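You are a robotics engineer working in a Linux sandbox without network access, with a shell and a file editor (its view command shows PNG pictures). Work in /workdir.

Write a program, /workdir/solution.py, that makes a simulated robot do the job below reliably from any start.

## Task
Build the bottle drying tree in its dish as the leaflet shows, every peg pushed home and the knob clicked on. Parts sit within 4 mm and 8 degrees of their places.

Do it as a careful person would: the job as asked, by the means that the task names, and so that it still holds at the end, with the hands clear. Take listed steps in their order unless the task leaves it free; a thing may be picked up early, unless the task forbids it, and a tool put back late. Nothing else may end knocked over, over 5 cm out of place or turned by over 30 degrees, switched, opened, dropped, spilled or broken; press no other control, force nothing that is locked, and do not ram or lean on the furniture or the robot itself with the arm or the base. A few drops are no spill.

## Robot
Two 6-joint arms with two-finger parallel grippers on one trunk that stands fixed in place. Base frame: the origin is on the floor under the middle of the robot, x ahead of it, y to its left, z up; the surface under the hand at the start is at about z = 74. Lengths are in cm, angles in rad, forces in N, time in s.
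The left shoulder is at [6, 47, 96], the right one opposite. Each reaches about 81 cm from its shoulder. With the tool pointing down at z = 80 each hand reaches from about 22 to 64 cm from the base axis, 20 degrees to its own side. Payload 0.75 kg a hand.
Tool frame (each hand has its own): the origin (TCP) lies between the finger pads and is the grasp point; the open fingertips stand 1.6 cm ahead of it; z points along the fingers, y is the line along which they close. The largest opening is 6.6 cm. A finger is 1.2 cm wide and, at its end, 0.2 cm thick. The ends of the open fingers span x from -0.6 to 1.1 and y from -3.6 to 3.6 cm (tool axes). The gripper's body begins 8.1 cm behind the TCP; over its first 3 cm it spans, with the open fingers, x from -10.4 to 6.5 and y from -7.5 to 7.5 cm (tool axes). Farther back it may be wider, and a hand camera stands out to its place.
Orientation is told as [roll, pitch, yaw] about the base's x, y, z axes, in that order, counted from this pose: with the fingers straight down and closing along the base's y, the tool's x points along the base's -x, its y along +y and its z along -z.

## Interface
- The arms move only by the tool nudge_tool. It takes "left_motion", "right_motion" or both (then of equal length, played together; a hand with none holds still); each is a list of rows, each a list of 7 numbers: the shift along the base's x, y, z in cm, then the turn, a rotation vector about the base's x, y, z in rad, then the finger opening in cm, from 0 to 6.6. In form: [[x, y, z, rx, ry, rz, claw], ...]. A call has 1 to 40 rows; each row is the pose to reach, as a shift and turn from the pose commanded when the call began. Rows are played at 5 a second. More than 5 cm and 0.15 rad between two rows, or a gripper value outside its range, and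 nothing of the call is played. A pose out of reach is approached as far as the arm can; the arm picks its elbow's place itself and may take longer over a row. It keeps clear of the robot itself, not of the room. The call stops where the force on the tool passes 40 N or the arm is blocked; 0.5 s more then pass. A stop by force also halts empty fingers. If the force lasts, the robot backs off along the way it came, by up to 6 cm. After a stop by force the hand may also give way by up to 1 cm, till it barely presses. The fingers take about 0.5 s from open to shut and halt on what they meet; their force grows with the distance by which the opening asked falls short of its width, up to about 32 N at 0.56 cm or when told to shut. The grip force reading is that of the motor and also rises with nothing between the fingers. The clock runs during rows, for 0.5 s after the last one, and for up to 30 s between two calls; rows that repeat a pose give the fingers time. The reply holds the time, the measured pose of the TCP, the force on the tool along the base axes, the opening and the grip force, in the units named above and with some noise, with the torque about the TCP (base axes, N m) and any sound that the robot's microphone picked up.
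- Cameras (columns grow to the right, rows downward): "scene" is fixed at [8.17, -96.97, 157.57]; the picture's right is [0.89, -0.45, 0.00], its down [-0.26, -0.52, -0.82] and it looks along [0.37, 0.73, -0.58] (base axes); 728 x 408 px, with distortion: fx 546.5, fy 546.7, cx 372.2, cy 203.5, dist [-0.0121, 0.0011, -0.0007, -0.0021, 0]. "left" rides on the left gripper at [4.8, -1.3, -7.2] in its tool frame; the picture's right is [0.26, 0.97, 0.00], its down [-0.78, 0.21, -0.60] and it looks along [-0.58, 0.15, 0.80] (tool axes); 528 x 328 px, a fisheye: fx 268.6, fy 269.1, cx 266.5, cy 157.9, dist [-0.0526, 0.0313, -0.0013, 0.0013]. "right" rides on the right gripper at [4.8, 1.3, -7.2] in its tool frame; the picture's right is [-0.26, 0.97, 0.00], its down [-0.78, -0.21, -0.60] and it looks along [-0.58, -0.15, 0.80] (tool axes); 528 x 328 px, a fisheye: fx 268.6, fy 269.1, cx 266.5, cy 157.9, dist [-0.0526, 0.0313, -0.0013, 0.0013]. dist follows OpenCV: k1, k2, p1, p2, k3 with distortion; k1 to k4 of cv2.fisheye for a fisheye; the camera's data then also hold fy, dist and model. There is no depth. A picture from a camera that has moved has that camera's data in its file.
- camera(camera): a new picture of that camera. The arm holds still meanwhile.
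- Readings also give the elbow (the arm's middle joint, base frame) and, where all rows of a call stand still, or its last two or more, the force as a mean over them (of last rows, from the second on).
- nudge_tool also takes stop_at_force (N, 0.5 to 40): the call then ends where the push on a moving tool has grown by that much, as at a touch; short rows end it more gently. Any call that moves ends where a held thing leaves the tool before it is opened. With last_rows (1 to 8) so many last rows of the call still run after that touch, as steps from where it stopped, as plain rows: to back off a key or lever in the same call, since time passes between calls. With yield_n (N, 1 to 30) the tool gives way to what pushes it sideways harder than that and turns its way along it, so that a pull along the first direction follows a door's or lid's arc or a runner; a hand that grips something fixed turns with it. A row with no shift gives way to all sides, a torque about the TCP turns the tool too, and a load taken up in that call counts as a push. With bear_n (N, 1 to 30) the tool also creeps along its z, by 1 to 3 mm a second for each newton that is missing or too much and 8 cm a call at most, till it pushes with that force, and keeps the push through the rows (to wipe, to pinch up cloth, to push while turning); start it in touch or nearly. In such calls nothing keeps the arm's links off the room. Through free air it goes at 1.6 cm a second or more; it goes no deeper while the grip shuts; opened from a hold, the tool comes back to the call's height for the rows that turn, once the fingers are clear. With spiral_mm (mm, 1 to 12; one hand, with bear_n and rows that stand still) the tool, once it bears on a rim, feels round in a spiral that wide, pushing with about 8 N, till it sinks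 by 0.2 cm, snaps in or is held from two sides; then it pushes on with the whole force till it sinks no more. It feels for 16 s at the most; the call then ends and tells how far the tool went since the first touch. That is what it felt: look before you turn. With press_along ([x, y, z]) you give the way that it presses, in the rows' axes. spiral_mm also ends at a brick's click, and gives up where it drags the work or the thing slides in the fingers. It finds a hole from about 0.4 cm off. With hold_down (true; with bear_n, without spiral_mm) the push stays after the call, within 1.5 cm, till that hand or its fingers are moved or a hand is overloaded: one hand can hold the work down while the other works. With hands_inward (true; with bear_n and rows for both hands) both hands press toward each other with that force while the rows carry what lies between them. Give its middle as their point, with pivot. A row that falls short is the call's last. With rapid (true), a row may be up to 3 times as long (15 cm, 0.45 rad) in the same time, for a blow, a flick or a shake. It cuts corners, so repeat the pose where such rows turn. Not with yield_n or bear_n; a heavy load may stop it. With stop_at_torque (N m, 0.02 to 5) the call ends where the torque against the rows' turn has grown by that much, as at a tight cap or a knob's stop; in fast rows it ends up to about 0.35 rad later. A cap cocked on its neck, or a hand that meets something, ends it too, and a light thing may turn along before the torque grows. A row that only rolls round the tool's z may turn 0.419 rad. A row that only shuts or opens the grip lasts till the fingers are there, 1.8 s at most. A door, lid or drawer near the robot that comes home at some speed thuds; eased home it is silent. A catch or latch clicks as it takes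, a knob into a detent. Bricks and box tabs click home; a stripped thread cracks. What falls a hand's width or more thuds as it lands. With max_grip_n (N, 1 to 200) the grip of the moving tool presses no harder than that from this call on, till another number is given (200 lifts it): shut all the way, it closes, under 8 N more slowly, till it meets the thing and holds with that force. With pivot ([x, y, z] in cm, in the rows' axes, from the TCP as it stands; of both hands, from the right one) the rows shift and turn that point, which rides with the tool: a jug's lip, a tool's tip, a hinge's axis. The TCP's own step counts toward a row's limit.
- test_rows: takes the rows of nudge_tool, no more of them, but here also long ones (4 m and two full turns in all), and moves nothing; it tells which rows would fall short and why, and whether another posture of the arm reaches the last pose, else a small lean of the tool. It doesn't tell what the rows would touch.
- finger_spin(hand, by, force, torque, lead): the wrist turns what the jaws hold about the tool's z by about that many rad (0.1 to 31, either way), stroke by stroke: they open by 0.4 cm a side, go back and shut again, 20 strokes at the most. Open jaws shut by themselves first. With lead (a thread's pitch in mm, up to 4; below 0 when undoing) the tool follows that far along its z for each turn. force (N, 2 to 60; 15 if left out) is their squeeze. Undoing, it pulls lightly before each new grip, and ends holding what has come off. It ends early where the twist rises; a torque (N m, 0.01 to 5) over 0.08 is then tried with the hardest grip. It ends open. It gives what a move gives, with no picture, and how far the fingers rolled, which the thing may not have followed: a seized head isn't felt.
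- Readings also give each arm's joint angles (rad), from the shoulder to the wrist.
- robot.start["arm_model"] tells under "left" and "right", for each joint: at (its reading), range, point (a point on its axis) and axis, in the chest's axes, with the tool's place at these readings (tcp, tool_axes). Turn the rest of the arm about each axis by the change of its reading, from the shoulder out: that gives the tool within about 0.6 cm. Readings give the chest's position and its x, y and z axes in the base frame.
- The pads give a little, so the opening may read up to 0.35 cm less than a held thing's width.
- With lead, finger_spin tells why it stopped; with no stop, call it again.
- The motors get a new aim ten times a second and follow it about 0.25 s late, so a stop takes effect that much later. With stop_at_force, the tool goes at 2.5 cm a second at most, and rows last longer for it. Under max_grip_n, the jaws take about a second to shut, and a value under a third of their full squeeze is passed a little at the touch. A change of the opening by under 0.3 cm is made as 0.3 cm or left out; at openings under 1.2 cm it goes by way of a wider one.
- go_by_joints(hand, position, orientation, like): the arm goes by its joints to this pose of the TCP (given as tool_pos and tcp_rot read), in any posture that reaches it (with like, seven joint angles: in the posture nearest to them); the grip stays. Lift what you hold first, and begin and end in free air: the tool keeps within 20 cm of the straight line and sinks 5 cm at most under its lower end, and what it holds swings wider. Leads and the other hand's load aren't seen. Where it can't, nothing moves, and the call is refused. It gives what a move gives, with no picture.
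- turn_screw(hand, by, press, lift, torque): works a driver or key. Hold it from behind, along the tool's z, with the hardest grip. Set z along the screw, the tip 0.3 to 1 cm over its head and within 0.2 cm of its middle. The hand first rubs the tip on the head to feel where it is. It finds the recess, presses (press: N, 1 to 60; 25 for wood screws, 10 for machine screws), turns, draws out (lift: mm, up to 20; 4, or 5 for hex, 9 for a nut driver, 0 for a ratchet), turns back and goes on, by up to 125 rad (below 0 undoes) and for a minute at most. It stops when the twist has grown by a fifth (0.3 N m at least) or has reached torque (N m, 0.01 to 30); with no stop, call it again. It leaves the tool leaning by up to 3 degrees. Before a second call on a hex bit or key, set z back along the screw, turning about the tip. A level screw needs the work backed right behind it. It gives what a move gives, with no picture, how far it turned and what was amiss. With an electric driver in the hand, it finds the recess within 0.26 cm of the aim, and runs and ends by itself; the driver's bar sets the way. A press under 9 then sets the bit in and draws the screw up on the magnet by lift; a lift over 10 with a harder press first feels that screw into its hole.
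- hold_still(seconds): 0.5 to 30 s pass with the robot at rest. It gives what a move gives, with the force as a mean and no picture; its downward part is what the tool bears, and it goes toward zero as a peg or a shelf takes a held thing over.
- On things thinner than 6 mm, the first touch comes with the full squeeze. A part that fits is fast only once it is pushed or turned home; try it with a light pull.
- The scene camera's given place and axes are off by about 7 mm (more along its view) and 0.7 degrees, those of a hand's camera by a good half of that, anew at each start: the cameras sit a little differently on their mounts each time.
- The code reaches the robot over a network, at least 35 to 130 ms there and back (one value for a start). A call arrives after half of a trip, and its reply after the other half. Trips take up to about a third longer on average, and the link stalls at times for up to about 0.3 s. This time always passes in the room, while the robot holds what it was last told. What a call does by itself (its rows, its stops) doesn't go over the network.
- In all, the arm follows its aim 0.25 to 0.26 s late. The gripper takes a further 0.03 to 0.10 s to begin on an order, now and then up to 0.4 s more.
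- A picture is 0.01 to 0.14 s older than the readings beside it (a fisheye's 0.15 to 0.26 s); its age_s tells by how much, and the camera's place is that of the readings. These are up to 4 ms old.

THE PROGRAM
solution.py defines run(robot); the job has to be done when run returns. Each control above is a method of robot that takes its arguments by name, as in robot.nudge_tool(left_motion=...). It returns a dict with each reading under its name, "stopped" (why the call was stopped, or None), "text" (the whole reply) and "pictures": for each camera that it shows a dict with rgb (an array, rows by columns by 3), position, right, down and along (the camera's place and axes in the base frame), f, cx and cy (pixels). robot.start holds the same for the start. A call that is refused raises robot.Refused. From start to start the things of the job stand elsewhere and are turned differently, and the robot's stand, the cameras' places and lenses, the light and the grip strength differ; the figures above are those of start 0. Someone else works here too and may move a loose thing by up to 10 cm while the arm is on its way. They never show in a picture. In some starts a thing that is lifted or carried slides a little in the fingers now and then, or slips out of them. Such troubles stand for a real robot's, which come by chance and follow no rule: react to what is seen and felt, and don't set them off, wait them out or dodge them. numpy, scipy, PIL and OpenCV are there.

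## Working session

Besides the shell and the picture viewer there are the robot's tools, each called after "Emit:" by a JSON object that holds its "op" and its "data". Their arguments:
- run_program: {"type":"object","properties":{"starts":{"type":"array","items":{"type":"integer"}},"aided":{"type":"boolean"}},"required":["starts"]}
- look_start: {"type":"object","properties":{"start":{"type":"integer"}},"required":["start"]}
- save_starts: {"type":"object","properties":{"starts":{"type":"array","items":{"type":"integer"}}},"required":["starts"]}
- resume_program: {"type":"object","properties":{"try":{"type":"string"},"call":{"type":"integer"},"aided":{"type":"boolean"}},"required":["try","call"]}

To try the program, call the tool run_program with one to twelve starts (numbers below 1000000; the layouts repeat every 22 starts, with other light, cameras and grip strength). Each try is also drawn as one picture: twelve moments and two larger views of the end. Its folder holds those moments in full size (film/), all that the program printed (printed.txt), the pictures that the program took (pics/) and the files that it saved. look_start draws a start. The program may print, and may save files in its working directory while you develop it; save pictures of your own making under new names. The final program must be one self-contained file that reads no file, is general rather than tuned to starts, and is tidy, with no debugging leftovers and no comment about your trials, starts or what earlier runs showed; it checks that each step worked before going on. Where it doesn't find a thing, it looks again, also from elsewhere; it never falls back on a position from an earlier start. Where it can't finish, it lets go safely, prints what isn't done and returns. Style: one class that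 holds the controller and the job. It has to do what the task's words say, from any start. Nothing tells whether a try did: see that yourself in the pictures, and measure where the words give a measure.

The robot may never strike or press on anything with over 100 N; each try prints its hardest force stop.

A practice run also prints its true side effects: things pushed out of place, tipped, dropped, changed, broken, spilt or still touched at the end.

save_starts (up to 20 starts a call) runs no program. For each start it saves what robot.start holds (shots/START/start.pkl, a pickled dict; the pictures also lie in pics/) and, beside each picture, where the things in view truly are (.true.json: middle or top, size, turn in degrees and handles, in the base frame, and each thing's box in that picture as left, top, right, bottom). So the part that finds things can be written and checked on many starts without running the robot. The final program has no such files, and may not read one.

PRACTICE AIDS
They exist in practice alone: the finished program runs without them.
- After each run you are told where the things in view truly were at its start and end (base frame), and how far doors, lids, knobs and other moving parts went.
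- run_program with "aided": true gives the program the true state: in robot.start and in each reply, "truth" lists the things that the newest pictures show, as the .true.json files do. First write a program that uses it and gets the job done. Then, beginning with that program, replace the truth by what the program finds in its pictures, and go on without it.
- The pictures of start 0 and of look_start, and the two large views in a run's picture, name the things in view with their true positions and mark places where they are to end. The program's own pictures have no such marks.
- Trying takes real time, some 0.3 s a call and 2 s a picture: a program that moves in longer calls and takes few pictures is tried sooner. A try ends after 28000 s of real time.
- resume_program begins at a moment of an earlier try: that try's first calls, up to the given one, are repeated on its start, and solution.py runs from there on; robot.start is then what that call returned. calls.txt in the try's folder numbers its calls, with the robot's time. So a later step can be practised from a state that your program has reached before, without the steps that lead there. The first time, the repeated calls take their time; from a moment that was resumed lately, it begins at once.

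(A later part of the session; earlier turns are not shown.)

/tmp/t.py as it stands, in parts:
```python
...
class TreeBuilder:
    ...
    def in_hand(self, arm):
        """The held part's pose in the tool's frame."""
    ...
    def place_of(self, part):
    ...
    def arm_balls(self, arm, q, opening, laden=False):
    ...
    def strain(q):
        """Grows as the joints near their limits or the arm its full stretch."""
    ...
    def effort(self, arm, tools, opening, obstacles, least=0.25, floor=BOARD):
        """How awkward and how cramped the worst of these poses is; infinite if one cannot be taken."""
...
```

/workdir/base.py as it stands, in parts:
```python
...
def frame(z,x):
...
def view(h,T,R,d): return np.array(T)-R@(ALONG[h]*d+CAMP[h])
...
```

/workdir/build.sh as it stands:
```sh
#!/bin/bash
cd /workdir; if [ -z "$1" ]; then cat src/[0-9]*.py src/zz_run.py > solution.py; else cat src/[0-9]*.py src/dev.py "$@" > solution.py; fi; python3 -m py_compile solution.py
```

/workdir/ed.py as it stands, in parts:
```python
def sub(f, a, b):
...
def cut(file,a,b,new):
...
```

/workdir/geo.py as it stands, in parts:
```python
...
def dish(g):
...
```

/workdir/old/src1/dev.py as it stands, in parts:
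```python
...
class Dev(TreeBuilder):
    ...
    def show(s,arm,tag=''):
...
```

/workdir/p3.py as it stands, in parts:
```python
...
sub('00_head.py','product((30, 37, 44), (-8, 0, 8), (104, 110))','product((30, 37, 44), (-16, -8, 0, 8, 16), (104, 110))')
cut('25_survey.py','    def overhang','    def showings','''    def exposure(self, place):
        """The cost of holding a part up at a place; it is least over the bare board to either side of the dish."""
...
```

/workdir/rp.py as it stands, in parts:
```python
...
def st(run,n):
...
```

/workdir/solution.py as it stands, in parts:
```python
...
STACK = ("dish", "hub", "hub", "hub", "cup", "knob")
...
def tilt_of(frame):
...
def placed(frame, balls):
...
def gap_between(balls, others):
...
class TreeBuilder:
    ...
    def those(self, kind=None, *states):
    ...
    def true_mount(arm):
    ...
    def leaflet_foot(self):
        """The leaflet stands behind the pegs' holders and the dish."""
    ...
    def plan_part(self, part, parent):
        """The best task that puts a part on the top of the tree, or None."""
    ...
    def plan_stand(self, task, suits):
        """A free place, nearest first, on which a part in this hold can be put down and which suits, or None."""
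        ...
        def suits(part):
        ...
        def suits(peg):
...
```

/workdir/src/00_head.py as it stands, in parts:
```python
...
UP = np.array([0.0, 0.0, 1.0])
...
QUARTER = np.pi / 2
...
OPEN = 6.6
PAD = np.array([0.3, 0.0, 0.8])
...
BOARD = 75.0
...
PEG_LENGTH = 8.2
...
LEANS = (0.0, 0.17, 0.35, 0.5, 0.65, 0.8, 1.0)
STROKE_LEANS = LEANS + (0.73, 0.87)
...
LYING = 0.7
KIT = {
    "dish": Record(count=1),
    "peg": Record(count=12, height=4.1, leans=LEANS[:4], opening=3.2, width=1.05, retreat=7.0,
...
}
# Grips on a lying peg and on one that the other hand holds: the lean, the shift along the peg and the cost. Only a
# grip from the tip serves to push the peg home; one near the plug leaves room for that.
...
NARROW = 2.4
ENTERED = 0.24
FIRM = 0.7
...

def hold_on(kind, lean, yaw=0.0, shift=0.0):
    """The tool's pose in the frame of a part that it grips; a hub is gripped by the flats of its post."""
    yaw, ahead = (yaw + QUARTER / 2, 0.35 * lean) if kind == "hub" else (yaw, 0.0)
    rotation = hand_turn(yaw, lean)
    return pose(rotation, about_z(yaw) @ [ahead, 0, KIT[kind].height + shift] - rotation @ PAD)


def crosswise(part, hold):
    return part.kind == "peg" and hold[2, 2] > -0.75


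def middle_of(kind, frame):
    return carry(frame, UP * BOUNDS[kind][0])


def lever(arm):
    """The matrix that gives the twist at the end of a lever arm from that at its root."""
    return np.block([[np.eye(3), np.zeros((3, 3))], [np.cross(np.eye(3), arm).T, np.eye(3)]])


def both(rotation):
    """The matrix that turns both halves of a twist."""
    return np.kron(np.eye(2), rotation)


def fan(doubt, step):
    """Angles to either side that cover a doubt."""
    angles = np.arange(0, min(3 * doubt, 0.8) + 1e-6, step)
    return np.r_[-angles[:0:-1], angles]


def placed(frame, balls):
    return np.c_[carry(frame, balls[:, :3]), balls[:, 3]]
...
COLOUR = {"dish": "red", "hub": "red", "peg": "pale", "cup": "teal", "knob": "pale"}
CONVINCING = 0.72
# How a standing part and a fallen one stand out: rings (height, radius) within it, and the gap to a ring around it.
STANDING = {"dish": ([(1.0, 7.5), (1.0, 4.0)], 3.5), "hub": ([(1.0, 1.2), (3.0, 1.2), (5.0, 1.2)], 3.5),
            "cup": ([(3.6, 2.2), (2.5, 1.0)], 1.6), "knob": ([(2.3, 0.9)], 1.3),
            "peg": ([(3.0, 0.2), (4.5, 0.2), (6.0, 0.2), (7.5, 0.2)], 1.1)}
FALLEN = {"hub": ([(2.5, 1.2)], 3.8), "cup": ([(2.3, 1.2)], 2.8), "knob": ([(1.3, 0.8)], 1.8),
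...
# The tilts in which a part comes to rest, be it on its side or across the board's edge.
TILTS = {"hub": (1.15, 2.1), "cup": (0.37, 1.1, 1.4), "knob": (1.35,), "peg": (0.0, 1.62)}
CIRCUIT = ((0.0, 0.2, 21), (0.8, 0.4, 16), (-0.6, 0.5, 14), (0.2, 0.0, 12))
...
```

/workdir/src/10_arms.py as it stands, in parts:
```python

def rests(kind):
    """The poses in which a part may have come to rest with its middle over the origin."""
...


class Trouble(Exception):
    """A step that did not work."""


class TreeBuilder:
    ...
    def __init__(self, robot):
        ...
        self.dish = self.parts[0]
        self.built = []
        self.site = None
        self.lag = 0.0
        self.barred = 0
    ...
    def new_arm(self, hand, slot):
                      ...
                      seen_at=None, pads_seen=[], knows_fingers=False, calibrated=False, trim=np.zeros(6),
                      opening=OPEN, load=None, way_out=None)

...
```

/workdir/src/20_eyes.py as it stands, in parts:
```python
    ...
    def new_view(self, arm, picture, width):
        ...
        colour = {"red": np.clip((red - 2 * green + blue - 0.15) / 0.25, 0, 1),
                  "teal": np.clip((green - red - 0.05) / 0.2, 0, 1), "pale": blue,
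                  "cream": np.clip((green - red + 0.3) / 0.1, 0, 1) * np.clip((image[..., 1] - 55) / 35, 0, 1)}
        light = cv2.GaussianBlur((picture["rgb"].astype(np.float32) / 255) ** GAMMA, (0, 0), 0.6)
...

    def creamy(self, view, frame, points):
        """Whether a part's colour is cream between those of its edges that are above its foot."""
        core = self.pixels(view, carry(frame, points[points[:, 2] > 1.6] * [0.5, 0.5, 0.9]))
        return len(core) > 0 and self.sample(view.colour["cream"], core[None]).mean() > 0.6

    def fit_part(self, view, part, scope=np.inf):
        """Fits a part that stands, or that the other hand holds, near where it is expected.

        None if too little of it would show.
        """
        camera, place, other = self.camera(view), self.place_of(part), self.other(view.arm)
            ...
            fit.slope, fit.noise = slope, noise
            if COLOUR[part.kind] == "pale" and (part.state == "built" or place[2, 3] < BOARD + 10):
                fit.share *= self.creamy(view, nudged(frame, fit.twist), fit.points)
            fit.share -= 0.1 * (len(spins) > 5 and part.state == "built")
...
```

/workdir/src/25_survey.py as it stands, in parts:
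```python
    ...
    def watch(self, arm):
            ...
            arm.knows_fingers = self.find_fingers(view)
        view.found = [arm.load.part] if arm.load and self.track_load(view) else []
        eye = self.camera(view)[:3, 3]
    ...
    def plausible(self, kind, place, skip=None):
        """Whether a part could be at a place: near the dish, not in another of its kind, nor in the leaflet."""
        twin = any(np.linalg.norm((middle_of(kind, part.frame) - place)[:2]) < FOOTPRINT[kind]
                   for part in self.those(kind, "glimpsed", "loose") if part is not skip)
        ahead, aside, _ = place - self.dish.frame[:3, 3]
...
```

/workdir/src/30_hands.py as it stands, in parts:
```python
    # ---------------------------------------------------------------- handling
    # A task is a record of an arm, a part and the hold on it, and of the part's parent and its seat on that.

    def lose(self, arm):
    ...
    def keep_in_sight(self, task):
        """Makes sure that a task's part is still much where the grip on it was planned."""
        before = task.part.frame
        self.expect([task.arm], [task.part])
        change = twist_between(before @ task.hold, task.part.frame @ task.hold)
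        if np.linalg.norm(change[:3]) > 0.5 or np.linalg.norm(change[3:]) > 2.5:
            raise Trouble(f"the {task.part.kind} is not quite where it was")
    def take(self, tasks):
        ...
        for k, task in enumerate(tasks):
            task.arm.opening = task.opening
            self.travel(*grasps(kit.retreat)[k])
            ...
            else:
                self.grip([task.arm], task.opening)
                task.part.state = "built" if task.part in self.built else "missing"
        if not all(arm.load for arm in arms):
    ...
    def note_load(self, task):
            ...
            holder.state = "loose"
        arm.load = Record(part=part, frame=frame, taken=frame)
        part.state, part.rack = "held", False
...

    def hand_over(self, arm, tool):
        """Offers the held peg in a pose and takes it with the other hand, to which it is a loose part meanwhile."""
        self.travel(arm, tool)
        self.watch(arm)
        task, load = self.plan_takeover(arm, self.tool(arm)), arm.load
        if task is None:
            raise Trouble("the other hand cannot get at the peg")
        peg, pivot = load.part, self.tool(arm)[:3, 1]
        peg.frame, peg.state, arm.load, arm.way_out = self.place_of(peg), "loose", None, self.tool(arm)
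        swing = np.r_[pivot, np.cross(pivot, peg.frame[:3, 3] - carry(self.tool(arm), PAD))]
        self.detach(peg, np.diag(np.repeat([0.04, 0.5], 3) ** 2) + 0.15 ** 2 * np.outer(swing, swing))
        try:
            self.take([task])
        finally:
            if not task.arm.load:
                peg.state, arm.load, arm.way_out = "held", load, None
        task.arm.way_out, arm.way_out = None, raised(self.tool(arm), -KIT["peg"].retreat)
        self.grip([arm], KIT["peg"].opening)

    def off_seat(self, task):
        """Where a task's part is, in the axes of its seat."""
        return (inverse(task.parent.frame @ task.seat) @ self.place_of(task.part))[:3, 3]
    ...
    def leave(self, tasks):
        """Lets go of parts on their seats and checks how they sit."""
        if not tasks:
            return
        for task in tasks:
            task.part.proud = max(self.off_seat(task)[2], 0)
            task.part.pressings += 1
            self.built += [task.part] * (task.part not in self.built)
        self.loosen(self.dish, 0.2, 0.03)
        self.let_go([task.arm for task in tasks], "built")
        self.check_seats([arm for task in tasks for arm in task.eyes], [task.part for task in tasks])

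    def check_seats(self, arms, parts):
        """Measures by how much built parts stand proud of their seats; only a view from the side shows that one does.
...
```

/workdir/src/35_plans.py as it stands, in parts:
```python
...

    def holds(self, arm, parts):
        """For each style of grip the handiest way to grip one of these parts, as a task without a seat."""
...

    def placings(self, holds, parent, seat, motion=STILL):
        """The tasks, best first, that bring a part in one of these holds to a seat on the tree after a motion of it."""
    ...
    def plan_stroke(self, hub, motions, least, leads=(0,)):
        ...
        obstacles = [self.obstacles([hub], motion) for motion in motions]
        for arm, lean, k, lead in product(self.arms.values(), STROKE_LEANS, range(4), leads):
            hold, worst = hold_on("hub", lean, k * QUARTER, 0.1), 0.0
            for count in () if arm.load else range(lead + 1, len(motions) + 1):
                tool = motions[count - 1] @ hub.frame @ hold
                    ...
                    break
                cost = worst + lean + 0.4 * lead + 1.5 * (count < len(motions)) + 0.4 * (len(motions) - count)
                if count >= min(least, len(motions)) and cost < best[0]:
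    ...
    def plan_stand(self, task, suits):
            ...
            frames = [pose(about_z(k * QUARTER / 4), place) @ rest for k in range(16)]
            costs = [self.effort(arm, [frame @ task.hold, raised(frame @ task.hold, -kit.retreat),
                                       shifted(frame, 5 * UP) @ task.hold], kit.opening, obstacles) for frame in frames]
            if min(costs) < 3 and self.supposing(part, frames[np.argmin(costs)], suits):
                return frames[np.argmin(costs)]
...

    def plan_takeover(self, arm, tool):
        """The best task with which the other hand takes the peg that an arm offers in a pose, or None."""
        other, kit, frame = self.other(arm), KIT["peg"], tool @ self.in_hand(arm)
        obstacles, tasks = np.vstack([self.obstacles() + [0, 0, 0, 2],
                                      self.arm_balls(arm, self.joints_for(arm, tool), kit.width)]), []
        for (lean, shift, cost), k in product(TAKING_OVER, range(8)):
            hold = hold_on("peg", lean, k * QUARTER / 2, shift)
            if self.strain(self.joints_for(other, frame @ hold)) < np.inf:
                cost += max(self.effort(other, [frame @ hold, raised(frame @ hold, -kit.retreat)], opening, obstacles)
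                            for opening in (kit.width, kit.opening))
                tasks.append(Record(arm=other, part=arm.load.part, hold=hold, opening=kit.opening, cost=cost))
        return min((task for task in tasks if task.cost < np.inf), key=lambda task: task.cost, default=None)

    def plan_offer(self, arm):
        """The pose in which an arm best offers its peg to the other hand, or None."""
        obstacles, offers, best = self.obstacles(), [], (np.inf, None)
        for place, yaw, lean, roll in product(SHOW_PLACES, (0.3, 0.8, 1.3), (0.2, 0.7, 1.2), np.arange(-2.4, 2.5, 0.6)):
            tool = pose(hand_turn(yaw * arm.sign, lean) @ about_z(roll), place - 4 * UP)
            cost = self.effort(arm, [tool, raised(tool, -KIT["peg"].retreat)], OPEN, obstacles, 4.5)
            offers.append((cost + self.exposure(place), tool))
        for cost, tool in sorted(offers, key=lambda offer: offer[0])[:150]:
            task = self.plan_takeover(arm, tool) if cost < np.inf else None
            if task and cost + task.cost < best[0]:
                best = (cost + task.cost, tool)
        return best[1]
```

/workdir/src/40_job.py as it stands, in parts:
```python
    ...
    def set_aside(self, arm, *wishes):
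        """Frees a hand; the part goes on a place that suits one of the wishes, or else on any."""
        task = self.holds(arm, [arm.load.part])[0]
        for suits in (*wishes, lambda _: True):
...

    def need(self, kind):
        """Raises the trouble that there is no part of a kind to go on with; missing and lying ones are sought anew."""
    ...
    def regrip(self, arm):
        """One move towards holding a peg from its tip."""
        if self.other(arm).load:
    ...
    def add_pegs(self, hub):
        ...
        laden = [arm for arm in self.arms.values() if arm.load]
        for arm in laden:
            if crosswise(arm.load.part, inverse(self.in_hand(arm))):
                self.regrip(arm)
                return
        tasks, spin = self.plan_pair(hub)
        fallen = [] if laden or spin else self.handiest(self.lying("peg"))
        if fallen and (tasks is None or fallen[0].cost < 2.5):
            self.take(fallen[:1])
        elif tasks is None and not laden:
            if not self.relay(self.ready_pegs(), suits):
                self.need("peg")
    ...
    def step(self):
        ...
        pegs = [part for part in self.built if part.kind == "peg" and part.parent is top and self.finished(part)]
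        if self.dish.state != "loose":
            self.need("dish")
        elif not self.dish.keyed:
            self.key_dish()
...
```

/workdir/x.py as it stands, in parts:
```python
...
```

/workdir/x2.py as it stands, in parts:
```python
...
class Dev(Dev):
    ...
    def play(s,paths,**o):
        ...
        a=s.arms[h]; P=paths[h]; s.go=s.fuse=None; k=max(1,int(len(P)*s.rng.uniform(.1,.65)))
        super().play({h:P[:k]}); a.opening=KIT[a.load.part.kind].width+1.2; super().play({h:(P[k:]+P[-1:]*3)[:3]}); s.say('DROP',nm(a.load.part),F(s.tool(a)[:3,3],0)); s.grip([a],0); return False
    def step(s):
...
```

```bash
cd /workdir; cat ed.py; cat > e5.py <<'E'
from ed import sub
sub('00_head','''CONVINCING = 0.72
''','''CONVINCING = 0.72
# Places beside the dish at which the board shows, and its usual shade: log green over red, and log green.
BARE_BOARD = np.array([(x, y, 0) for x in range(-8, 9, 2) for y in range(-34, 35, 2) if abs(y) > 11], float)
BOARD_SHADE = (-0.28, 4.78)
''')
sub('10_arms','''opening=OPEN, load=None, way_out=None)''','''shades=[BOARD_SHADE], opening=OPEN, load=None, way_out=None)''')
sub('20_eyes','''"pale": blue,
                  "cream": np.clip((green - red + 0.3) / 0.1, 0, 1) * np.clip((image[..., 1] - 55) / 35, 0, 1)}''','''"pale": blue,
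                  "shade": np.dstack([green - red, green])}''')
sub('20_eyes','''    def creamy(self, view, frame, points):
        """Whether a part's colour is cream between those of its edges that are above its foot."""
        core = self.pixels(view, carry(frame, points[points[:, 2] > 1.6] * [0.5, 0.5, 0.9]))
        return len(core) > 0 and self.sample(view.colour["cream"], core[None]).mean() > 0.6
''','''    def note_board(self, view):
        """Keeps the board's shade in a picture, which tells whether its camera is dark or has a warm cast."""
        places = self.pixels(view, carry(inverse(self.camera(view)), self.dish.frame[:3, 3] + BARE_BOARD))[None]
        shades = self.sample(view.colour["shade"], places)[self.sample(view.clear, places) > 0.99]
        if self.dish.state == "loose" and len(shades) > 50:
            view.arm.shades.append(np.median(shades, 0))

    def creamy(self, view, frame, points):
        """Whether a part is paler than the board between those of its edges that are above its foot."""
        core = self.pixels(view, carry(frame, points[points[:, 2] > 1.6] * [0.5, 0.5, 0.9]))
        if not len(core):
            return False
        board = np.minimum(np.median(view.arm.shades, 0), BOARD_SHADE)
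        paler = self.sample(view.colour["shade"], core[None])[0] - board
        return np.clip((paler + [0.02, 0.58]) / [0.1, 0.42], 0, 1).prod(1).mean() > 0.6
''')
sub('20_eyes','''        """Fits a part that stands, or that the other hand holds, near where it is expected.

        None if too little of it would show.
''','''        """Fits a part that stands, or that the other hand holds, near where it is expected.

        None if too little of it would show. A pale part has to look so, unless it is in a hand or in its shadow.
''')
sub('20_eyes','''            if COLOUR[part.kind] == "pale" and (part.state == "built" or place[2, 3] < BOARD + 10):
''','''            at_hand = part.state == "loose" and (place[2, 3] > BOARD + 10 or np.linalg.norm(frame[:3, 3]) < 18)
            if COLOUR[part.kind] == "pale" and not at_hand:
''')
sub('25_survey','''        view.found = [arm.load.part] if''','''        self.note_board(view)
        view.found = [arm.load.part] if''')
E
python3 e5.py; ./build.sh x.py; grep -n "crosswise\|CROSSWISE\|TAKING_OVER\|NARROW\|FALLEN_LEANS\|\.width\b\|kit.opening\|\].opening" src/[0-9]*.py
```

```text
def sub(f, a, b):
    s=open('/workdir/src/'+f).read()
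    assert s.count(a) == 1, (f, s.count(a), a)
    open('/workdir/src/'+f,'w').write(s.replace(a, b))
def cut(file,a,b,new):
    s=open('/workdir/src/'+file).read(); i=s.index(a); j=s.index(b,i) if b else len(s); open('/workdir/src/'+file,'w').write(s[:i]+new+s[j:])
src/00_head.py:66:FALLEN_LEANS = (0.65, 0.8, 1.0, 1.15, 1.3, 1.45)
src/00_head.py:82:CROSSWISE = [(side * (QUARTER + slant), shift, cost + abs(slant))
src/00_head.py:85:TAKING_OVER = ([(lean, shift, shift) for lean in (0.0, 0.35) for shift in (0.0, 1.0, 1.7, 2.1)]
src/00_head.py:87:NARROW = 2.4
src/00_head.py:195:def crosswise(part, hold):
src/10_arms.py:172:            if arm.load and self.width(arm) < KIT[arm.load.part.kind].width / 2:
src/15_room.py:81:        theirs = self.arm_balls(other, self.joints(other), self.width(other), True) + [0, 0, 0, 1]
src/15_room.py:83:        opening = max(arm.opening, self.width(arm))
src/20_eyes.py:33:        return self.new_view(arm, picture, self.width(arm))
src/20_eyes.py:83:                corners = (np.array(corners) + [0, view.width / 2, 0]) * [1, side, 1]
src/20_eyes.py:155:        points, tangents = self.finger_lines(view.width)
src/20_eyes.py:222:        balls = placed(to_camera, self.arm_balls(other, self.joints(other), self.width(other)))
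src/25_survey.py:10:        if not arm.knows_fingers and view.width > 5:
src/25_survey.py:161:            view = self.new_view(arm, self.robot.start["pictures"][arm.name], self.width(arm))
src/30_hands.py:17:                self.grip([arm], KIT["peg"].opening)
src/30_hands.py:56:        if any(self.width(arm) > kit.width + 0.15 for arm in arms):
src/30_hands.py:59:            if abs(self.width(task.arm) - kit.width) < 0.35:
src/30_hands.py:84:            opening, arm.load.part.state, arm.load = KIT[arm.load.part.kind].opening, state, None
src/30_hands.py:128:        self.grip([arm], KIT["peg"].opening)
src/30_hands.py:144:        busy = [self.arm_balls(arm, self.joints_for(arm, tool), kit.opening, True) + [0, 0, 0, 1.5]
src/35_plans.py:13:            styles, opening = [(lean, 0.0, 0.6 * lean) for lean in (FALLEN_LEANS if lying else kit.leans)], kit.opening
src/35_plans.py:15:                styles, opening = CROSSWISE, NARROW
src/35_plans.py:22:                    cost += 4 * abs(tool[2, 1]) * (styles is CROSSWISE)
src/35_plans.py:46:                                             raised(target, kit.way + 4) @ task.hold], kit.opening, obstacles)
src/35_plans.py:82:                task.balls = self.arm_balls(task.arm, self.joints_for(task.arm, task.tool), KIT["peg"].opening)
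src/35_plans.py:100:                worst = max(worst, self.effort(arm, tools, kit.opening, obstacles[count - 1]))
src/35_plans.py:106:                    best = (cost, Record(arm=arm, part=hub, hold=ahead, opening=kit.opening, lead=lead, count=count))
src/35_plans.py:135:        if crosswise(part, task.hold):
src/35_plans.py:145:                                       shifted(frame, 5 * UP) @ task.hold], kit.opening, obstacles) for frame in frames]
src/35_plans.py:154:                                      self.arm_balls(arm, self.joints_for(arm, tool), kit.width)]), []
src/35_plans.py:155:        for (lean, shift, cost), k in product(TAKING_OVER, range(8)):
src/35_plans.py:159:                            for opening in (kit.width, kit.opening))
src/35_plans.py:160:                tasks.append(Record(arm=other, part=arm.load.part, hold=hold, opening=kit.opening, cost=cost))
src/40_job.py:77:            if crosswise(arm.load.part, inverse(self.in_hand(arm))):Traceback (most recent call last):
  File "/workdir/e5.py", line 2, in <module>
    sub('00_head','''CONVINCING = 0.72
    ~~~^^^^^^^^^^^^^^^^^^^^^^^^^^^^^^^
    ''','''CONVINCING = 0.72
    ^^^^^^^^^^^^^^^^^^^^^^^^
    ...<2 lines>...
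    BOARD_SHADE = (-0.28, 4.78)
    ^^^^^^^^^^^^^^^^^^^^^^^^^^^
    ''')
    ^^^^
  File "/workdir/ed.py", line 2, in sub
    s=open('/workdir/src/'+f).read()
      ~~~~^^^^^^^^^^^^^^^^^^^
FileNotFoundError: [Errno 2] No such file or directory: '/workdir/src/00_head'
```

```bash
cd /workdir; sed -i "s/sub('\([0-9a-z_]*\)',/sub('\1.py',/; s/< 18)/< 21)/" e5.py; python3 e5.py; ./build.sh x.py; grep -h "DOWN\|DROP" runs/038_*/dev.txt | cut -c1-170 | head -60; grep -n "DOWN" runs/038_start4/dev.txt | tail -2; grep -c . runs/038_start4/dev.txt
```

```text
[100]   DOWN ['cup(32.7 -12.4 76.8) t21 y163']
[113] DROP hub15 (42 7 89)
[114]   DOWN ['hub(43.6 9.6 78.0) t65 y-128']
[127]   DOWN ['hub(43.6 9.6 78.0) t65 y-127']
[154]   DOWN ['cup(32.7 -12.4 76.8) t21 y163']
[167] DROP hub13 (51 -8 97)
[168]   DOWN ['hub(59.1 -20.3 78.0) t65 y173', 'cup(32.7 -12.4 76.8) t21 y163']
[181]   DOWN ['hub(59.0 -20.2 78.1) t65 y171', 'cup(32.7 -12.4 76.8) t21 y163']
[219]   DOWN ['cup(32.7 -12.3 76.9) t22 y163']
[222] DROP cup16 (27 -9 103)
[53] DROP hub14 (55 -0 89)
[54]   DOWN ['hub(42.4 -10.1 78.0) t65 y-37']
[76]   DOWN ['hub(42.4 -10.3 78.0) t64 y-35']
[167] DROP hub15 (44 18 89)
[84] DROP hub13 (39 7 90)
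[162]   DOWN ['hub(33.3 5.3 78.2) t122 y-106']
[61] DROP hub14 (44 -1 86)
[131] DROP hub13 (44 -19 93)
[185] DROP hub15 (38 -8 97)
[186]   DOWN ['hub(32.8 -2.5 78.0) t65 y19']
[199]   DOWN ['hub(32.8 -2.4 78.0) t65 y20']
[240] DROP cup16 (24 -13 89)
13:[162]   DOWN ['hub(33.3 5.3 78.2) t122 y-106']
70
```

```bash
cd /workdir; cat > e6.py <<'E'
from ed import sub,cut
H='00_head.py'
sub(H,'''FALLEN_LEANS = (0.65, 0.8, 1.0, 1.15, 1.3, 1.45)
''','')
cut(H,'# Grips on a lying peg and on one','ENTERED = 0.24','''# Grips on a fallen part's foot or flank. Their styles: the lean, the shift along the part's axis and the cost.
MAKESHIFT = {
    "peg": Record(opening=2.4, width=1.05, styles=[
        (QUARTER + slant, shift, cost + abs(slant)) for slant in (-0.6, -0.3, 0, 0.3, 0.6)
        for shift, cost in ((-3.1, 0.3), (-0.2, 0.0), (0.7, 2.0), (1.8, 2.2), (2.9, 2.4))]),
    "hub": Record(opening=5.0, width=3.28, styles=[(lean, -5.95, 2.0) for lean in np.linspace(1.85, np.pi, 7)]),
    "cup": Record(opening=5.0, width=3.28, styles=[(lean, -3.3, 2.0) for lean in np.linspace(1.6, np.pi, 8)]),
    "knob": Record(opening=3.5, width=1.85, styles=[(lean, -1.75, 2.0) for lean in np.linspace(1.6, np.pi, 8)]),
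}
''')
cut(H,'def hold_on(','def middle_of(','''def hold_on(kind, lean, yaw=0.0, shift=0.0):
    """The tool's pose in the frame of a part that it grips; a hub is gripped by its post's flats, or in line with them."""
    yaw, ahead = (yaw + QUARTER / 2, 0.35 * lean * (shift >= 0)) if kind == "hub" else (yaw, 0.0)
    rotation = hand_turn(yaw, lean)
    return pose(rotation, about_z(yaw) @ [ahead, 0, KIT[kind].height + shift] - rotation @ PAD)


def grips(kind, styles, makeshift=False):
    """Ways to grip a part. A makeshift one works from either side, but only serves to pass the part on."""
    kit = (MAKESHIFT if makeshift else KIT)[kind]
    return [Record(lean=side * lean, shift=shift, cost=cost, opening=kit.opening, width=kit.width, makeshift=makeshift)
            for lean, shift, cost in styles for side in (1, -1)[:1 + makeshift]]


def usual_grips(kind, leans):
    return grips(kind, [(lean, 0.0, 0.6 * lean) for lean in leans])


def fallen_grips(kind):
    leans = () if kind == "peg" else (0.5, 0.65, 0.8, 1.0, 1.15)
    return usual_grips(kind, leans) + grips(kind, MAKESHIFT[kind].styles, True)


def takeover_grips(kind):
    """Grips on a part in the other hand; a peg held by its tip is taken near its plug and then passed back."""
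    if kind != "peg":
        return usual_grips(kind, LEANS[:5:2])
    return (grips(kind, [(lean, shift, shift) for lean in (0.0, 0.35) for shift in (0.0, 1.0, 1.7, 2.1)])
            + grips(kind, [(1.6, -3.1, 8.0), (2.1, -3.1, 8.0)], True))


''')
sub(H,'"cup": (0.37, 1.1, 1.4), "knob": (1.35,)','"cup": (0.37, 1.1, 1.4, 2.77), "knob": (1.35, 3.1)')
cut(H,'def rests(kind):','class Trouble','''def resting(kind, tilt, spin):
    """The pose in which a part, spun about its axis and tilted, lies on the floor with its middle over the origin."""
    rotation = about_y(tilt) @ about_z(spin)
    lowest = (BALLS[kind][:, :3] @ rotation[2] - BALLS[kind][:, 3]).min()
    return pose(rotation, [-BOUNDS[kind][0] * np.sin(tilt), 0, -lowest])


def rests(kind):
    """All poses in which a part may have come to rest."""
    return [pose(about_z(yaw)) @ resting(kind, tilt, QUARTER / 2 * (kind == "hub")) for tilt in TILTS[kind]
            for yaw in np.linspace(0, 2 * np.pi, int(11 * BOUNDS[kind][1] * np.sin(tilt)) + 1, endpoint=False)]


''')
A='10_arms.py'
sub(A,'self.width(arm) < KIT[arm.load.part.kind].width / 2','self.width(arm) < arm.load.grip.width / 2')
sub(A,'''        self.built = []
''','''        self.built = []
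        self.failed = []
''')
sub('25_survey.py','''        twin = any(np.linalg.norm((middle_of(kind, part.frame) - place)[:2]) < FOOTPRINT[kind]
''','''        twin = any(np.linalg.norm((middle_of(kind, part.frame) - place) * [1, 1, 0.15]) < FOOTPRINT[kind]
''')
N='30_hands.py'
sub(N,'''    # A task is a record of an arm, a part and the hold on it, and of the part's parent and its seat on that.
''','''    # A task is a record of an arm, a part, the grip and the tool's pose on it (the hold), its parent and its seat.
''')
sub(N,'''        before = task.part.frame
        self.expect([task.arm], [task.part])
        change = twist_between(before @ task.hold, task.part.frame @ task.hold)
''','''        planned = task.part.frame @ task.hold
        self.failed.append(planned)
        self.expect([task.arm], [task.part])
        self.failed.pop()
        change = twist_between(planned, task.part.frame @ task.hold)
''')
sub(N,'task.arm.opening = task.opening','task.arm.opening = task.grip.opening')
sub(N,'if any(self.width(arm) > kit.width + 0.15 for arm in arms):','if any(self.width(task.arm) > task.grip.width + 0.15 for task in tasks):')
sub(N,'abs(self.width(task.arm) - kit.width) < 0.35','abs(self.width(task.arm) - task.grip.width) < 0.35')
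sub(N,'''                self.grip([task.arm], task.opening)
''','''                self.failed.append(self.tool(task.arm))
                self.grip([task.arm], task.grip.opening)
''')
sub(N,'Record(part=part, frame=frame, taken=frame)','Record(part=part, grip=task.grip, frame=frame, taken=frame)')
sub(N,'= KIT[arm.load.part.kind].opening, state, None','= arm.load.grip.opening, state, None')
cut(N,'    def hand_over(','    def off_seat(','''    def hand_over(self, arm, tool):
        """Offers the held part in a pose and takes it with the other hand, to which it is a loose part meanwhile."""
        self.travel(arm, tool)
        self.watch(arm)
        task, load = self.plan_takeover(arm, self.tool(arm)), arm.load
        part, pivot = load.part, self.tool(arm)[:3, 1]
        if task is None:
            self.failed.append(tool)
            raise Trouble(f"the other hand cannot get at the {part.kind}")
        part.frame, part.state, arm.load, arm.way_out = self.place_of(part), "loose", None, self.tool(arm)
        swing = np.r_[pivot, np.cross(pivot, part.frame[:3, 3] - carry(self.tool(arm), PAD))]
        self.detach(part, np.diag(np.repeat([0.04, 0.5], 3) ** 2) + 0.15 ** 2 * np.outer(swing, swing))
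        try:
            self.take([task])
        finally:
            if not task.arm.load:
                part.state, arm.load, arm.way_out = "held", load, None
        task.arm.way_out, arm.way_out = None, raised(self.tool(arm), -KIT[part.kind].retreat)
        self.grip([arm], load.grip.opening + 0.8)

''')
P='35_plans.py'
cut(P,'    def holds(','    def placings(','''    def misgiving(self, tool):
        """The cost of trying a pose again that is like one in which a grip has failed."""
        twists = [twist_between(tool, failed) * np.repeat([3.0, 0.5], 3) for failed in self.failed]
        return sum(np.exp(-twist @ twist) for twist in twists)

    def holds(self, arm, parts, makeshift=False):
        """For each grip the handiest way to hold one of these parts, as a task without a seat."""
        if arm.load:
            return [Record(arm=arm, part=part, grip=arm.load.grip, hold=inverse(self.in_hand(arm)), cost=0.0)
                    for part in parts if part is arm.load.part and arm.load.grip.makeshift == makeshift]
        best = {}
        for part in parts:
            kit, obstacles, lying = KIT[part.kind], self.obstacles([part]), part in self.lying(part.kind)
            count = {"loose": 4 if part.kind == "hub" else 16, "built": 1}.get(part.state, 0)
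            for grip, k in product(fallen_grips(part.kind) if lying else usual_grips(part.kind, kit.leans), range(count)):
                hold, cost = hold_on(part.kind, grip.lean, 2 * np.pi * k / count, grip.shift), grip.cost
                tool, style = part.frame @ hold, (grip.lean, grip.shift)
                if grip.makeshift != makeshift or lying and tool[2, 2] > (-0.6 if tool[2, 3] > BOARD + 2 else -0.76):
                    continue
                if part.state == "loose":
                    tools = [tool, raised(tool, -kit.retreat), shifted(tool, 3 * UP), shifted(tool, 9 * UP)]
                    cost += self.effort(arm, tools, grip.opening, obstacles, floor=min(BOARD, tool[2, 3] - 2.2))
                    cost += 4 * abs(tool[2, 1]) * makeshift + self.misgiving(tool)
                if cost < (best[style].cost if style in best else np.inf):
                    best[style] = Record(arm=arm, part=part, grip=grip, hold=hold, cost=cost)
        return list(best.values())

    def handiest(self, parts, makeshift=False):
        """The tasks, best first, with which either hand can hold one of these parts."""
        tasks = [task for arm in self.arms.values() for task in self.holds(arm, parts, makeshift)]
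        return sorted(tasks, key=lambda task: task.cost)

''')
sub(P,'''                    best = (cost, Record(arm=arm, part=hub, hold=ahead, opening=kit.opening, lead=lead, count=count))''',
'''                    best = (cost, Record(arm=arm, part=hub, grip=grip, hold=ahead, lead=lead, count=count))''')
sub(P,'''        for arm, lean, k, lead in product(self.arms.values(), STROKE_LEANS, range(4), leads):
            hold, worst = hold_on("hub", lean, k * QUARTER, 0.1), 0.0
''','''        for arm, grip, k, lead in product(self.arms.values(), usual_grips("hub", STROKE_LEANS), range(4), leads):
            hold, worst = hold_on("hub", grip.lean, k * QUARTER, 0.1), 0.0
''')
sub(P,'cost = worst + lean + 0.4','cost = worst + grip.lean + 0.4')
sub(P,'''        if crosswise(part, task.hold):
            rotation = about_y(QUARTER) @ about_z(-np.arctan2(task.hold[1, 2], task.hold[0, 2]))
            rest, margin = pose(rotation, [-PEG_LENGTH / 2, 0, 1.4]), 4.0
''','''        if task.grip.makeshift:
            tilt = min(TILTS[part.kind], key=lambda tilt: abs(tilt - abs(task.grip.lean)) + (tilt < LYING))
            rest, margin = shifted(resting(part.kind, tilt, -np.arctan2(*task.hold[1::-1, 2])), 0.5 * UP), 4.0
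''')
sub(P,'''            costs = [self.effort(arm, [frame @ task.hold, raised(frame @ task.hold, -kit.retreat),
                                       shifted(frame, 5 * UP) @ task.hold], kit.opening, obstacles) for frame in frames]
''','''            costs = [self.effort(arm, [tool, raised(tool, -kit.retreat), shifted(tool, 5 * UP)], task.grip.opening,
                                 obstacles) for tool in frames @ task.hold]
''')
cut(P,'    def plan_takeover(',None,'''    def plan_takeover(self, arm, tool):
        """The best task with which the other hand takes the part that an arm offers in a pose, or None."""
        other, part, frame, tasks = self.other(arm), arm.load.part, tool @ self.in_hand(arm), []
        giver = [self.arm_balls(arm, self.joints_for(arm, tool), arm.load.grip.width)]
        obstacles, count = np.vstack([self.obstacles() + [0, 0, 0, 2], *giver]), 4 if part.kind == "hub" else 8
        for grip, k in product(takeover_grips(part.kind), range(count)):
            hold = hold_on(part.kind, grip.lean, 2 * np.pi * k / count, grip.shift)
            if self.strain(self.joints_for(other, frame @ hold)) < np.inf:
                tools = [frame @ hold, raised(frame @ hold, -KIT[part.kind].retreat)]
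                cost = max(self.effort(other, tools, opening, obstacles) for opening in (grip.width, grip.opening))
                tasks.append(Record(arm=other, part=part, grip=grip, hold=hold,
                                    cost=grip.cost + cost + self.misgiving(tools[0])))
        return min((task for task in tasks if task.cost < np.inf), key=lambda task: task.cost, default=None)

    def plan_offer(self, arm):
        """The pose in which an arm best offers its part to the other hand, or None."""
        obstacles, retreat, offers, best = self.obstacles(), KIT[arm.load.part.kind].retreat, [], (np.inf, None)
        for place, yaw, lean, roll in product(SHOW_PLACES, (0.3, 0.8, 1.3), (0.2, 0.7, 1.2), np.arange(-2.4, 2.5, 0.6)):
            tool = pose(hand_turn(yaw * arm.sign, lean) @ about_z(roll), place - 4 * UP)
            cost = self.effort(arm, [tool, raised(tool, -retreat)], OPEN, obstacles, 4.5, laden=True)
            if cost < np.inf:
                offers.append((cost + self.exposure(place) + self.misgiving(tool), tool))
        for k, (cost, tool) in enumerate(sorted(offers, key=lambda offer: offer[0])):
            if cost >= best[0] or k > 150 and best[0] < np.inf:
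                break
            task = self.plan_takeover(arm, tool)
            if task and cost + task.cost < best[0]:
                best = (cost + task.cost, tool)
        return best[1]
''')
sub(P,'''        giver = [self.arm_balls(arm, self.joints_for(arm, tool), arm.load.grip.width)]
        obstacles, count = np.vstack([self.obstacles() + [0, 0, 0, 2], *giver]), 4 if part.kind == "hub" else 8
''','''        giver = self.arm_balls(arm, self.joints_for(arm, tool), arm.load.grip.width)
        obstacles, count = np.vstack([self.obstacles() + [0, 0, 0, 2], giver]), 4 if part.kind == "hub" else 8
''')
J='40_job.py'
sub(J,'task = self.holds(arm, [arm.load.part])[0]','task = self.holds(arm, [arm.load.part], arm.load.grip.makeshift)[0]')
sub(J,'''        if not tasks:
            laden = [arm for arm in self.arms.values() if arm.load]
            if laden:
                self.set_aside(laden[0], *[suits] * (laden[0].load.part in parts))
            elif not self.relay(parts, suits):
                self.need(kind)
            return
        task = max(tasks, key=lambda task: task.cost)
        if task.part.state == "loose":
            self.take([task])
''','''        task = max(tasks, key=lambda task: task.cost, default=None)
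        laden = [arm for arm in self.arms.values() if arm.load]
        if task is None and laden:
            self.set_aside(laden[0], *[suits] * (laden[0].load.part in parts))
        elif task is None:
            if not self.relay(parts, suits) and not self.pick_up(kind):
                self.need(kind)
        elif task.part.state == "loose":
            self.take([task])
''')
sub(J,'''    def need(self, kind):''','''    def pick_up(self, kind, limit=np.inf):
        """Takes a fallen part with a makeshift grip. False if there is none that costs less than a limit."""
        tasks = [task for task in self.handiest(self.lying(kind), True)[:1] if task.cost < limit]
        if tasks:
            self.take(tasks)
        return bool(tasks)

    def need(self, kind):''')
sub(J,'"""One move towards holding a peg from its tip."""','"""One move from a makeshift grip towards one that serves to put the part on its seat."""')
sub(J,'''        for arm in laden:
            if crosswise(arm.load.part, inverse(self.in_hand(arm))):
                self.regrip(arm)
                return
        tasks, spin = self.plan_pair(hub)
        fallen = [] if laden or spin else self.handiest(self.lying("peg"))
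        if fallen and (tasks is None or fallen[0].cost < 2.5):
            self.take(fallen[:1])
        elif tasks is None and not laden:
''','''        tasks, spin = self.plan_pair(hub)
        if not laden and not spin and self.pick_up("peg", 2.5 if tasks else np.inf):
            return
        if tasks is None and not laden:
''')
sub(J,'''        if self.dish.state != "loose":
            self.need("dish")
''','''        makeshift = [arm for arm in self.arms.values() if arm.load and arm.load.grip.makeshift]
        if self.dish.state != "loose":
            self.need("dish")
        elif makeshift:
            self.regrip(makeshift[0])
''')
E
python3 e6.py; sed -i "s/KIT\[a.load.part.kind\].width+1.2/a.load.grip.width+1.2/" x1.py x2.py; sed -i "s/for k in(\"lag\",\"barred\",\"idle\")\];/for k in(\"lag\",\"barred\",\"idle\")]; vars(s).setdefault('failed',[]); [vars(a).setdefault('shades',[S.BOARD_SHADE]) for a in s.arms.values()];/" rp.py; ./build.sh x.py; awk 'length>120{print FILENAME": "FNR}' src/[0-9]*.py; cat t.py; cat x.py
```

```text
src/00_head.py: 189
from rp import *
import glob,collections
from solution import *
rng=np.random.default_rng(int(sys.argv[1])); res=collections.defaultdict(list); T=[]
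runs=[r.split('/')[-1] for r in glob.glob('/workdir/runs/034_*')]
for it in range(int(sys.argv[2])):
    run=runs[rng.integers(len(runs))]; ns=sorted(int(f[:-4]) for f in os.listdir(f'/workdir/runs/{run}/st'))
    s=st(run,ns[rng.integers(4,len(ns)-7)]); s.det=s.out
    for a in s.arms.values():
        if a.load: 
            p=a.load.part; a.load=None; p.state='missing'
    P=s.those('peg','loose')
    if not P: continue
    p=P[rng.integers(len(P))]; h=s.those('holder','missing')[0]; h.frame=p.frame.copy(); h.state='loose'; p.rack=False
    o=p.frame[:3,3].copy(); d=s.dish.frame[:3,3]; obs=s.obstacles([p]); obs=obs[obs[:,2]<78.5]
    for k in range(200):
        c=o+(d-o)*rng.uniform(0,.8)+np.r_[rng.normal(0,4,2),0]; c[2]=75
        f=shifted(pose(about_z(rng.uniform(0,7)))@rests('peg')[1],c)
        if gap_between(placed(f,BALLS['peg']),obs)>-.2 and np.linalg.norm(c-d)>9.5: break
    kind='free'
    if it%2:
        side=np.cross(UP,f[:3,2])*rng.choice([-1,1])
        for k in range(60):
            if gap_between(placed(f,BALLS['peg']),obs)<-.2: kind='dish' if gap_between(placed(f,BALLS['peg']),placed(s.dish.frame,BALLS['dish']))<0 else 'touch'; break
            f=shifted(f,side*.1)
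    p.frame=f; t0=time.time(); H=s.handiest([p]); T.append(time.time()-t0)
    for q in P:
        if q is not p: q.kind='holder'; q.rack=False
    H2=s.handiest([p])
    if not H2:
        m=carry(f,4.1*UP); near=sorted((round(gap_between(placed(f,BALLS['peg']),placed(q.frame,BALLS[q.kind])),1),q.kind) for q in s.those(None,'loose','built') if q is not p)[:3]
        print(kind,'r %.1f'%np.linalg.norm((m-d)[:2]),'bearing %d'%np.degrees(np.arctan2(*(m-d)[1::-1])),'dir %d'%np.degrees(np.arctan2(*f[1::-1,2])),'reach',[int(np.linalg.norm((m-a.shoulder)[:2])) for a in s.arms.values()],'to leaflet %d'%(s.leaflet_foot()-m[0]),len(s.built),[(float(a),b) for a,b in near])
    res[kind].append((H[0].cost if H else 99,H2[0].cost if H2 else 99))
for k,v in res.items():
    v=np.array(v); print(k,len(v),'now: any %.2f easy %.2f'%((v[:,0]<99).mean(),(v[:,0]<2).mean()),'last: any %.2f easy %.2f'%((v[:,1]<99).mean(),(v[:,1]<2).mean()))
print(np.mean(T))
MAXTROUBLE=6; MAXREAL=3600Traceback (most recent call last):
  File "/workdir/e6.py", line 48, in <module>
    cut(H,'def rests(kind):','class Trouble','''def resting(kind, tilt, spin):
    ~~~^^^^^^^^^^^^^^^^^^^^^^^^^^^^^^^^^^^^^^^^^^^^^^^^^^^^^^^^^^^^^^^^^^^^^^^
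        """The pose in which a part, spun about its axis and tilted, lies on the floor with its middle over the origin."""
        ^^^^^^^^^^^^^^^^^^^^^^^^^^^^^^^^^^^^^^^^^^^^^^^^^^^^^^^^^^^^^^^^^^^^^^^^^^^^^^^^^^^^^^^^^^^^^^^^^^^^^^^^^^^^^^^^^^
    ...<10 lines>...
    
    
    ''')
    ^^^^
  File "/workdir/ed.py", line 6, in cut
    s=open('/workdir/src/'+file).read(); i=s.index(a); j=s.index(b,i) if b else len(s); open('/workdir/src/'+file,'w').write(s[:i]+new+s[j:])
                                           ~~~~~~~^^^
ValueError: substring not found
```

```bash
cd /workdir; grep -ln "def rests" src/*; cp old/src_039/[0-9]*.py src/; python3 e5.py; sed -i "s/^cut(H,'def rests/cut('10_arms.py','def rests/; s/a hub is gripped by its post's flats, or in line with them\./on a hub the pads face the flats of its post./" e6.py; python3 e6.py; ./build.sh x.py; awk 'length>120{print FILENAME": "FNR": "$0}' src/[0-9]*.py
cat > t8.py <<'E'
"""feasibility of pick + offer for fallen hubs / cups / knobs"""
from rp import *
import glob,collections
from solution import *
rng=np.random.default_rng(int(sys.argv[1])); kind=sys.argv[3]; res=collections.Counter(); T=[]
runs=[r.split('/')[-1] for r in glob.glob('/workdir/runs/034_*')]
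for it in range(int(sys.argv[2])):
    run=runs[rng.integers(len(runs))]; ns=sorted(int(f[:-4]) for f in os.listdir(f'/workdir/runs/{run}/st'))
    for _ in range(50):
        s=st(run,ns[rng.integers(1,len(ns))]); s.det=s.out
        stack=[s.dish]+[p for p in s.built if p.kind!='peg']
        if len(stack)<6 and STACK[len(stack)]==kind and not any(a.load for a in s.arms.values()) and s.those(kind,'loose') and len(s.those('peg','built'))==4*min(len(stack)-1,3): break
    else: continue
    P=s.those(kind,'loose'); p=P[rng.integers(len(P))]
    o=p.frame[:3,3].copy(); d=s.dish.frame[:3,3]; obs=s.obstacles([p]); obs=obs[obs[:,2]<88]
    R=[r for r in rests(kind) if tilt_of(r)>LYING]; tl=rng.choice([t for t in TILTS[kind] if t>LYING]); R=[r for r in R if abs(tilt_of(r)-tl)<.01]
    for k in range(200):
        c=o+(d-o)*rng.uniform(0,.8)+np.r_[rng.normal(0,5,2),0]; c[2]=75
        f=shifted(pose(about_z(rng.uniform(0,7)))@R[0],c)
        if gap_between(placed(f,BALLS[kind]),obs)>-.2 and np.linalg.norm(c-d)>9.5 and 24<c[0]<s.leaflet_foot()-4: break
    p.frame=f; t0=time.time(); suits=lambda q:s.plan_part(q,stack[-1])
    how='direct' if suits(p) else None
    if not how and any(s.plan_stand(t,suits) is not None for t in s.handiest([p])): how='relay'
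    M=s.handiest([p],True); extra=''
    if not how and M:
        t=M[0]; a=t.arm; fr=inverse(s.true_mount(a))@inverse(t.hold); a.load=Record(part=p,grip=t.grip,frame=fr,taken=fr); p.state='held'; t1=time.time()
        tool=s.plan_offer(a); how='handover' if tool is not None else 'no offer'
        if tool is not None:
            k=s.plan_takeover(a,tool); b=k.arm; fr=inverse(s.true_mount(b))@inverse(k.hold); a.load=None; b.load=Record(part=p,grip=k.grip,frame=fr,taken=fr)
            extra='lean %.1f c%.1f -> %s lean %.2f c%.1f at %s then %s (%.0fs)'%(t.grip.lean,t.cost,b.name,k.grip.lean,k.cost,tool[:3,3].round(),'seat' if suits(p) else 'stand' if s.plan_stand(s.holds(b,[p])[0],suits) is not None else 'NOTHING',time.time()-t1)
    m=middle_of(kind,f); res[how]+=1
    if how not in('direct',): print(how,'t%.1f'%tl,m[:2].round(),'r %.0f'%np.linalg.norm((m-d)[:2]),'dir %d'%np.degrees(np.arctan2(*f[1::-1,2])),'leaf %d'%(s.leaflet_foot()-m[0]),len(s.built),extra,'%.0fs'%(time.time()-t0),flush=True)
print(res)
E
(timeout 500 python3 t8.py 1 40 hub > d1.txt 2>&1 &) ; timeout 500 python3 t8.py 1 24 cup; cat d1.txt
```

```text
src/10_arms.py
src/35_plans.py: 18:             for grip, k in product(fallen_grips(part.kind) if lying else usual_grips(part.kind, kit.leans), range(count)):
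handover t2.8 [ 33. -17.] r 16 dir 164 leaf 19 15 lean -2.3 c2.0 -> left lean 0.00 c0.0 at [ 30.  16. 106.] then stand (2s) 2s
handover t2.8 [ 44. -28.] r 20 dir 125 leaf 17 15 lean 2.3 c2.0 -> left lean 0.00 c0.0 at [ 37.   8. 100.] then stand (1s) 2s
handover t2.8 [ 26. -10.] r 15 dir 172 leaf 30 15 lean 2.7 c2.3 -> left lean 0.35 c0.2 at [ 37.   8. 100.] then stand (2s) 2s
handover t2.8 [ 28. -10.] r 14 dir -9 leaf 29 15 lean -2.9 c2.0 -> left lean 0.65 c0.4 at [ 37.   8. 100.] then stand (2s) 2s
handover t2.8 [ 28. -28.] r 36 dir -101 leaf 34 15 lean 2.9 c2.0 -> left lean 0.65 c2.8 at [ 37. -16. 106.] then seat (1s) 2s
handover t2.8 [ 57. -14.] r 13 dir 20 leaf 14 15 lean -2.5 c3.5 -> left lean 0.00 c0.0 at [ 44. -16. 106.] then stand (2s) 2s
handover t2.8 [ 28. -21.] r 30 dir 154 leaf 34 15 lean -2.5 c2.0 -> left lean 0.65 c0.4 at [ 37. -16. 100.] then seat (2s) 2s
Counter({'direct': 16, 'handover': 7})
handover t2.1 [ 43. -17.] r 17 dir 164 leaf 9 0 lean -1.9 c2.0 -> left lean 0.00 c0.0 at [ 30.  16. 100.] then seat (1s) 1s
handover t2.1 [35. 26.] r 26 dir -109 leaf 27 5 lean -1.9 c2.0 -> right lean 0.00 c0.0 at [ 37.  16. 100.] then stand (1s) 1s
handover t2.1 [ 52. -33.] r 26 dir -122 leaf 9 10 lean -1.9 c2.0 -> left lean 0.00 c0.0 at [ 37.   8. 100.] then stand (1s) 1s
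handover t2.1 [ 45. -22.] r 21 dir -14 leaf 6 10 lean -1.9 c2.0 -> left lean 0.00 c0.0 at [ 30.  16. 100.] then stand (1s) 1s
handover t2.1 [ 53. -26.] r 17 dir -37 leaf 13 5 lean -2.1 c2.0 -> left lean 0.00 c0.0 at [ 44.   8. 100.] then NOTHING (1s) 1s
handover t2.1 [48.  6.] r 17 dir 150 leaf 13 0 lean -1.9 c2.6 -> right lean 0.00 c0.0 at [ 44.   8. 100.] then seat (1s) 1s
handover t2.1 [ 57. -30.] r 22 dir 105 leaf 9 5 lean -2.1 c2.1 -> left lean 0.00 c0.0 at [ 44.   8. 100.] then NOTHING (1s) 1s
handover t2.1 [62.  9.] r 16 dir -35 leaf 9 0 lean 2.7 c2.5 -> right lean 0.00 c0.0 at [ 44.  16. 106.] then NOTHING (1s) 1s
None t1.1 [25. -8.] r 17 dir -128 leaf 31 10  0s
None t1.1 [53. 13.] r 12 dir -157 leaf 19 10  0s
handover t2.1 [29. -4.] r 18 dir 157 leaf 32 5 lean -1.9 c2.0 -> left lean 0.00 c0.0 at [ 44.   8. 100.] then stand (1s) 1s
None t2.1 [61.  6.] r 18 dir 144 leaf 5 0  0s
handover t2.1 [ 46. -21.] r 13 dir 74 leaf 15 10 lean -2.3 c2.2 -> left lean 0.00 c0.0 at [ 37.   8. 100.] then stand (1s) 1s
handover t2.1 [ 49. -27.] r 17 dir -179 leaf 17 10 lean -1.9 c2.0 -> left lean 0.00 c0.0 at [ 44.   8. 100.] then stand (1s) 1s
None t1.1 [63. 17.] r 23 dir -119 leaf 8 5  0s
handover t2.1 [47. 12.] r 23 dir -99 leaf 18 0 lean 2.1 c2.4 -> right lean 0.00 c0.0 at [ 44.   8. 100.] then seat (1s) 1s
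```

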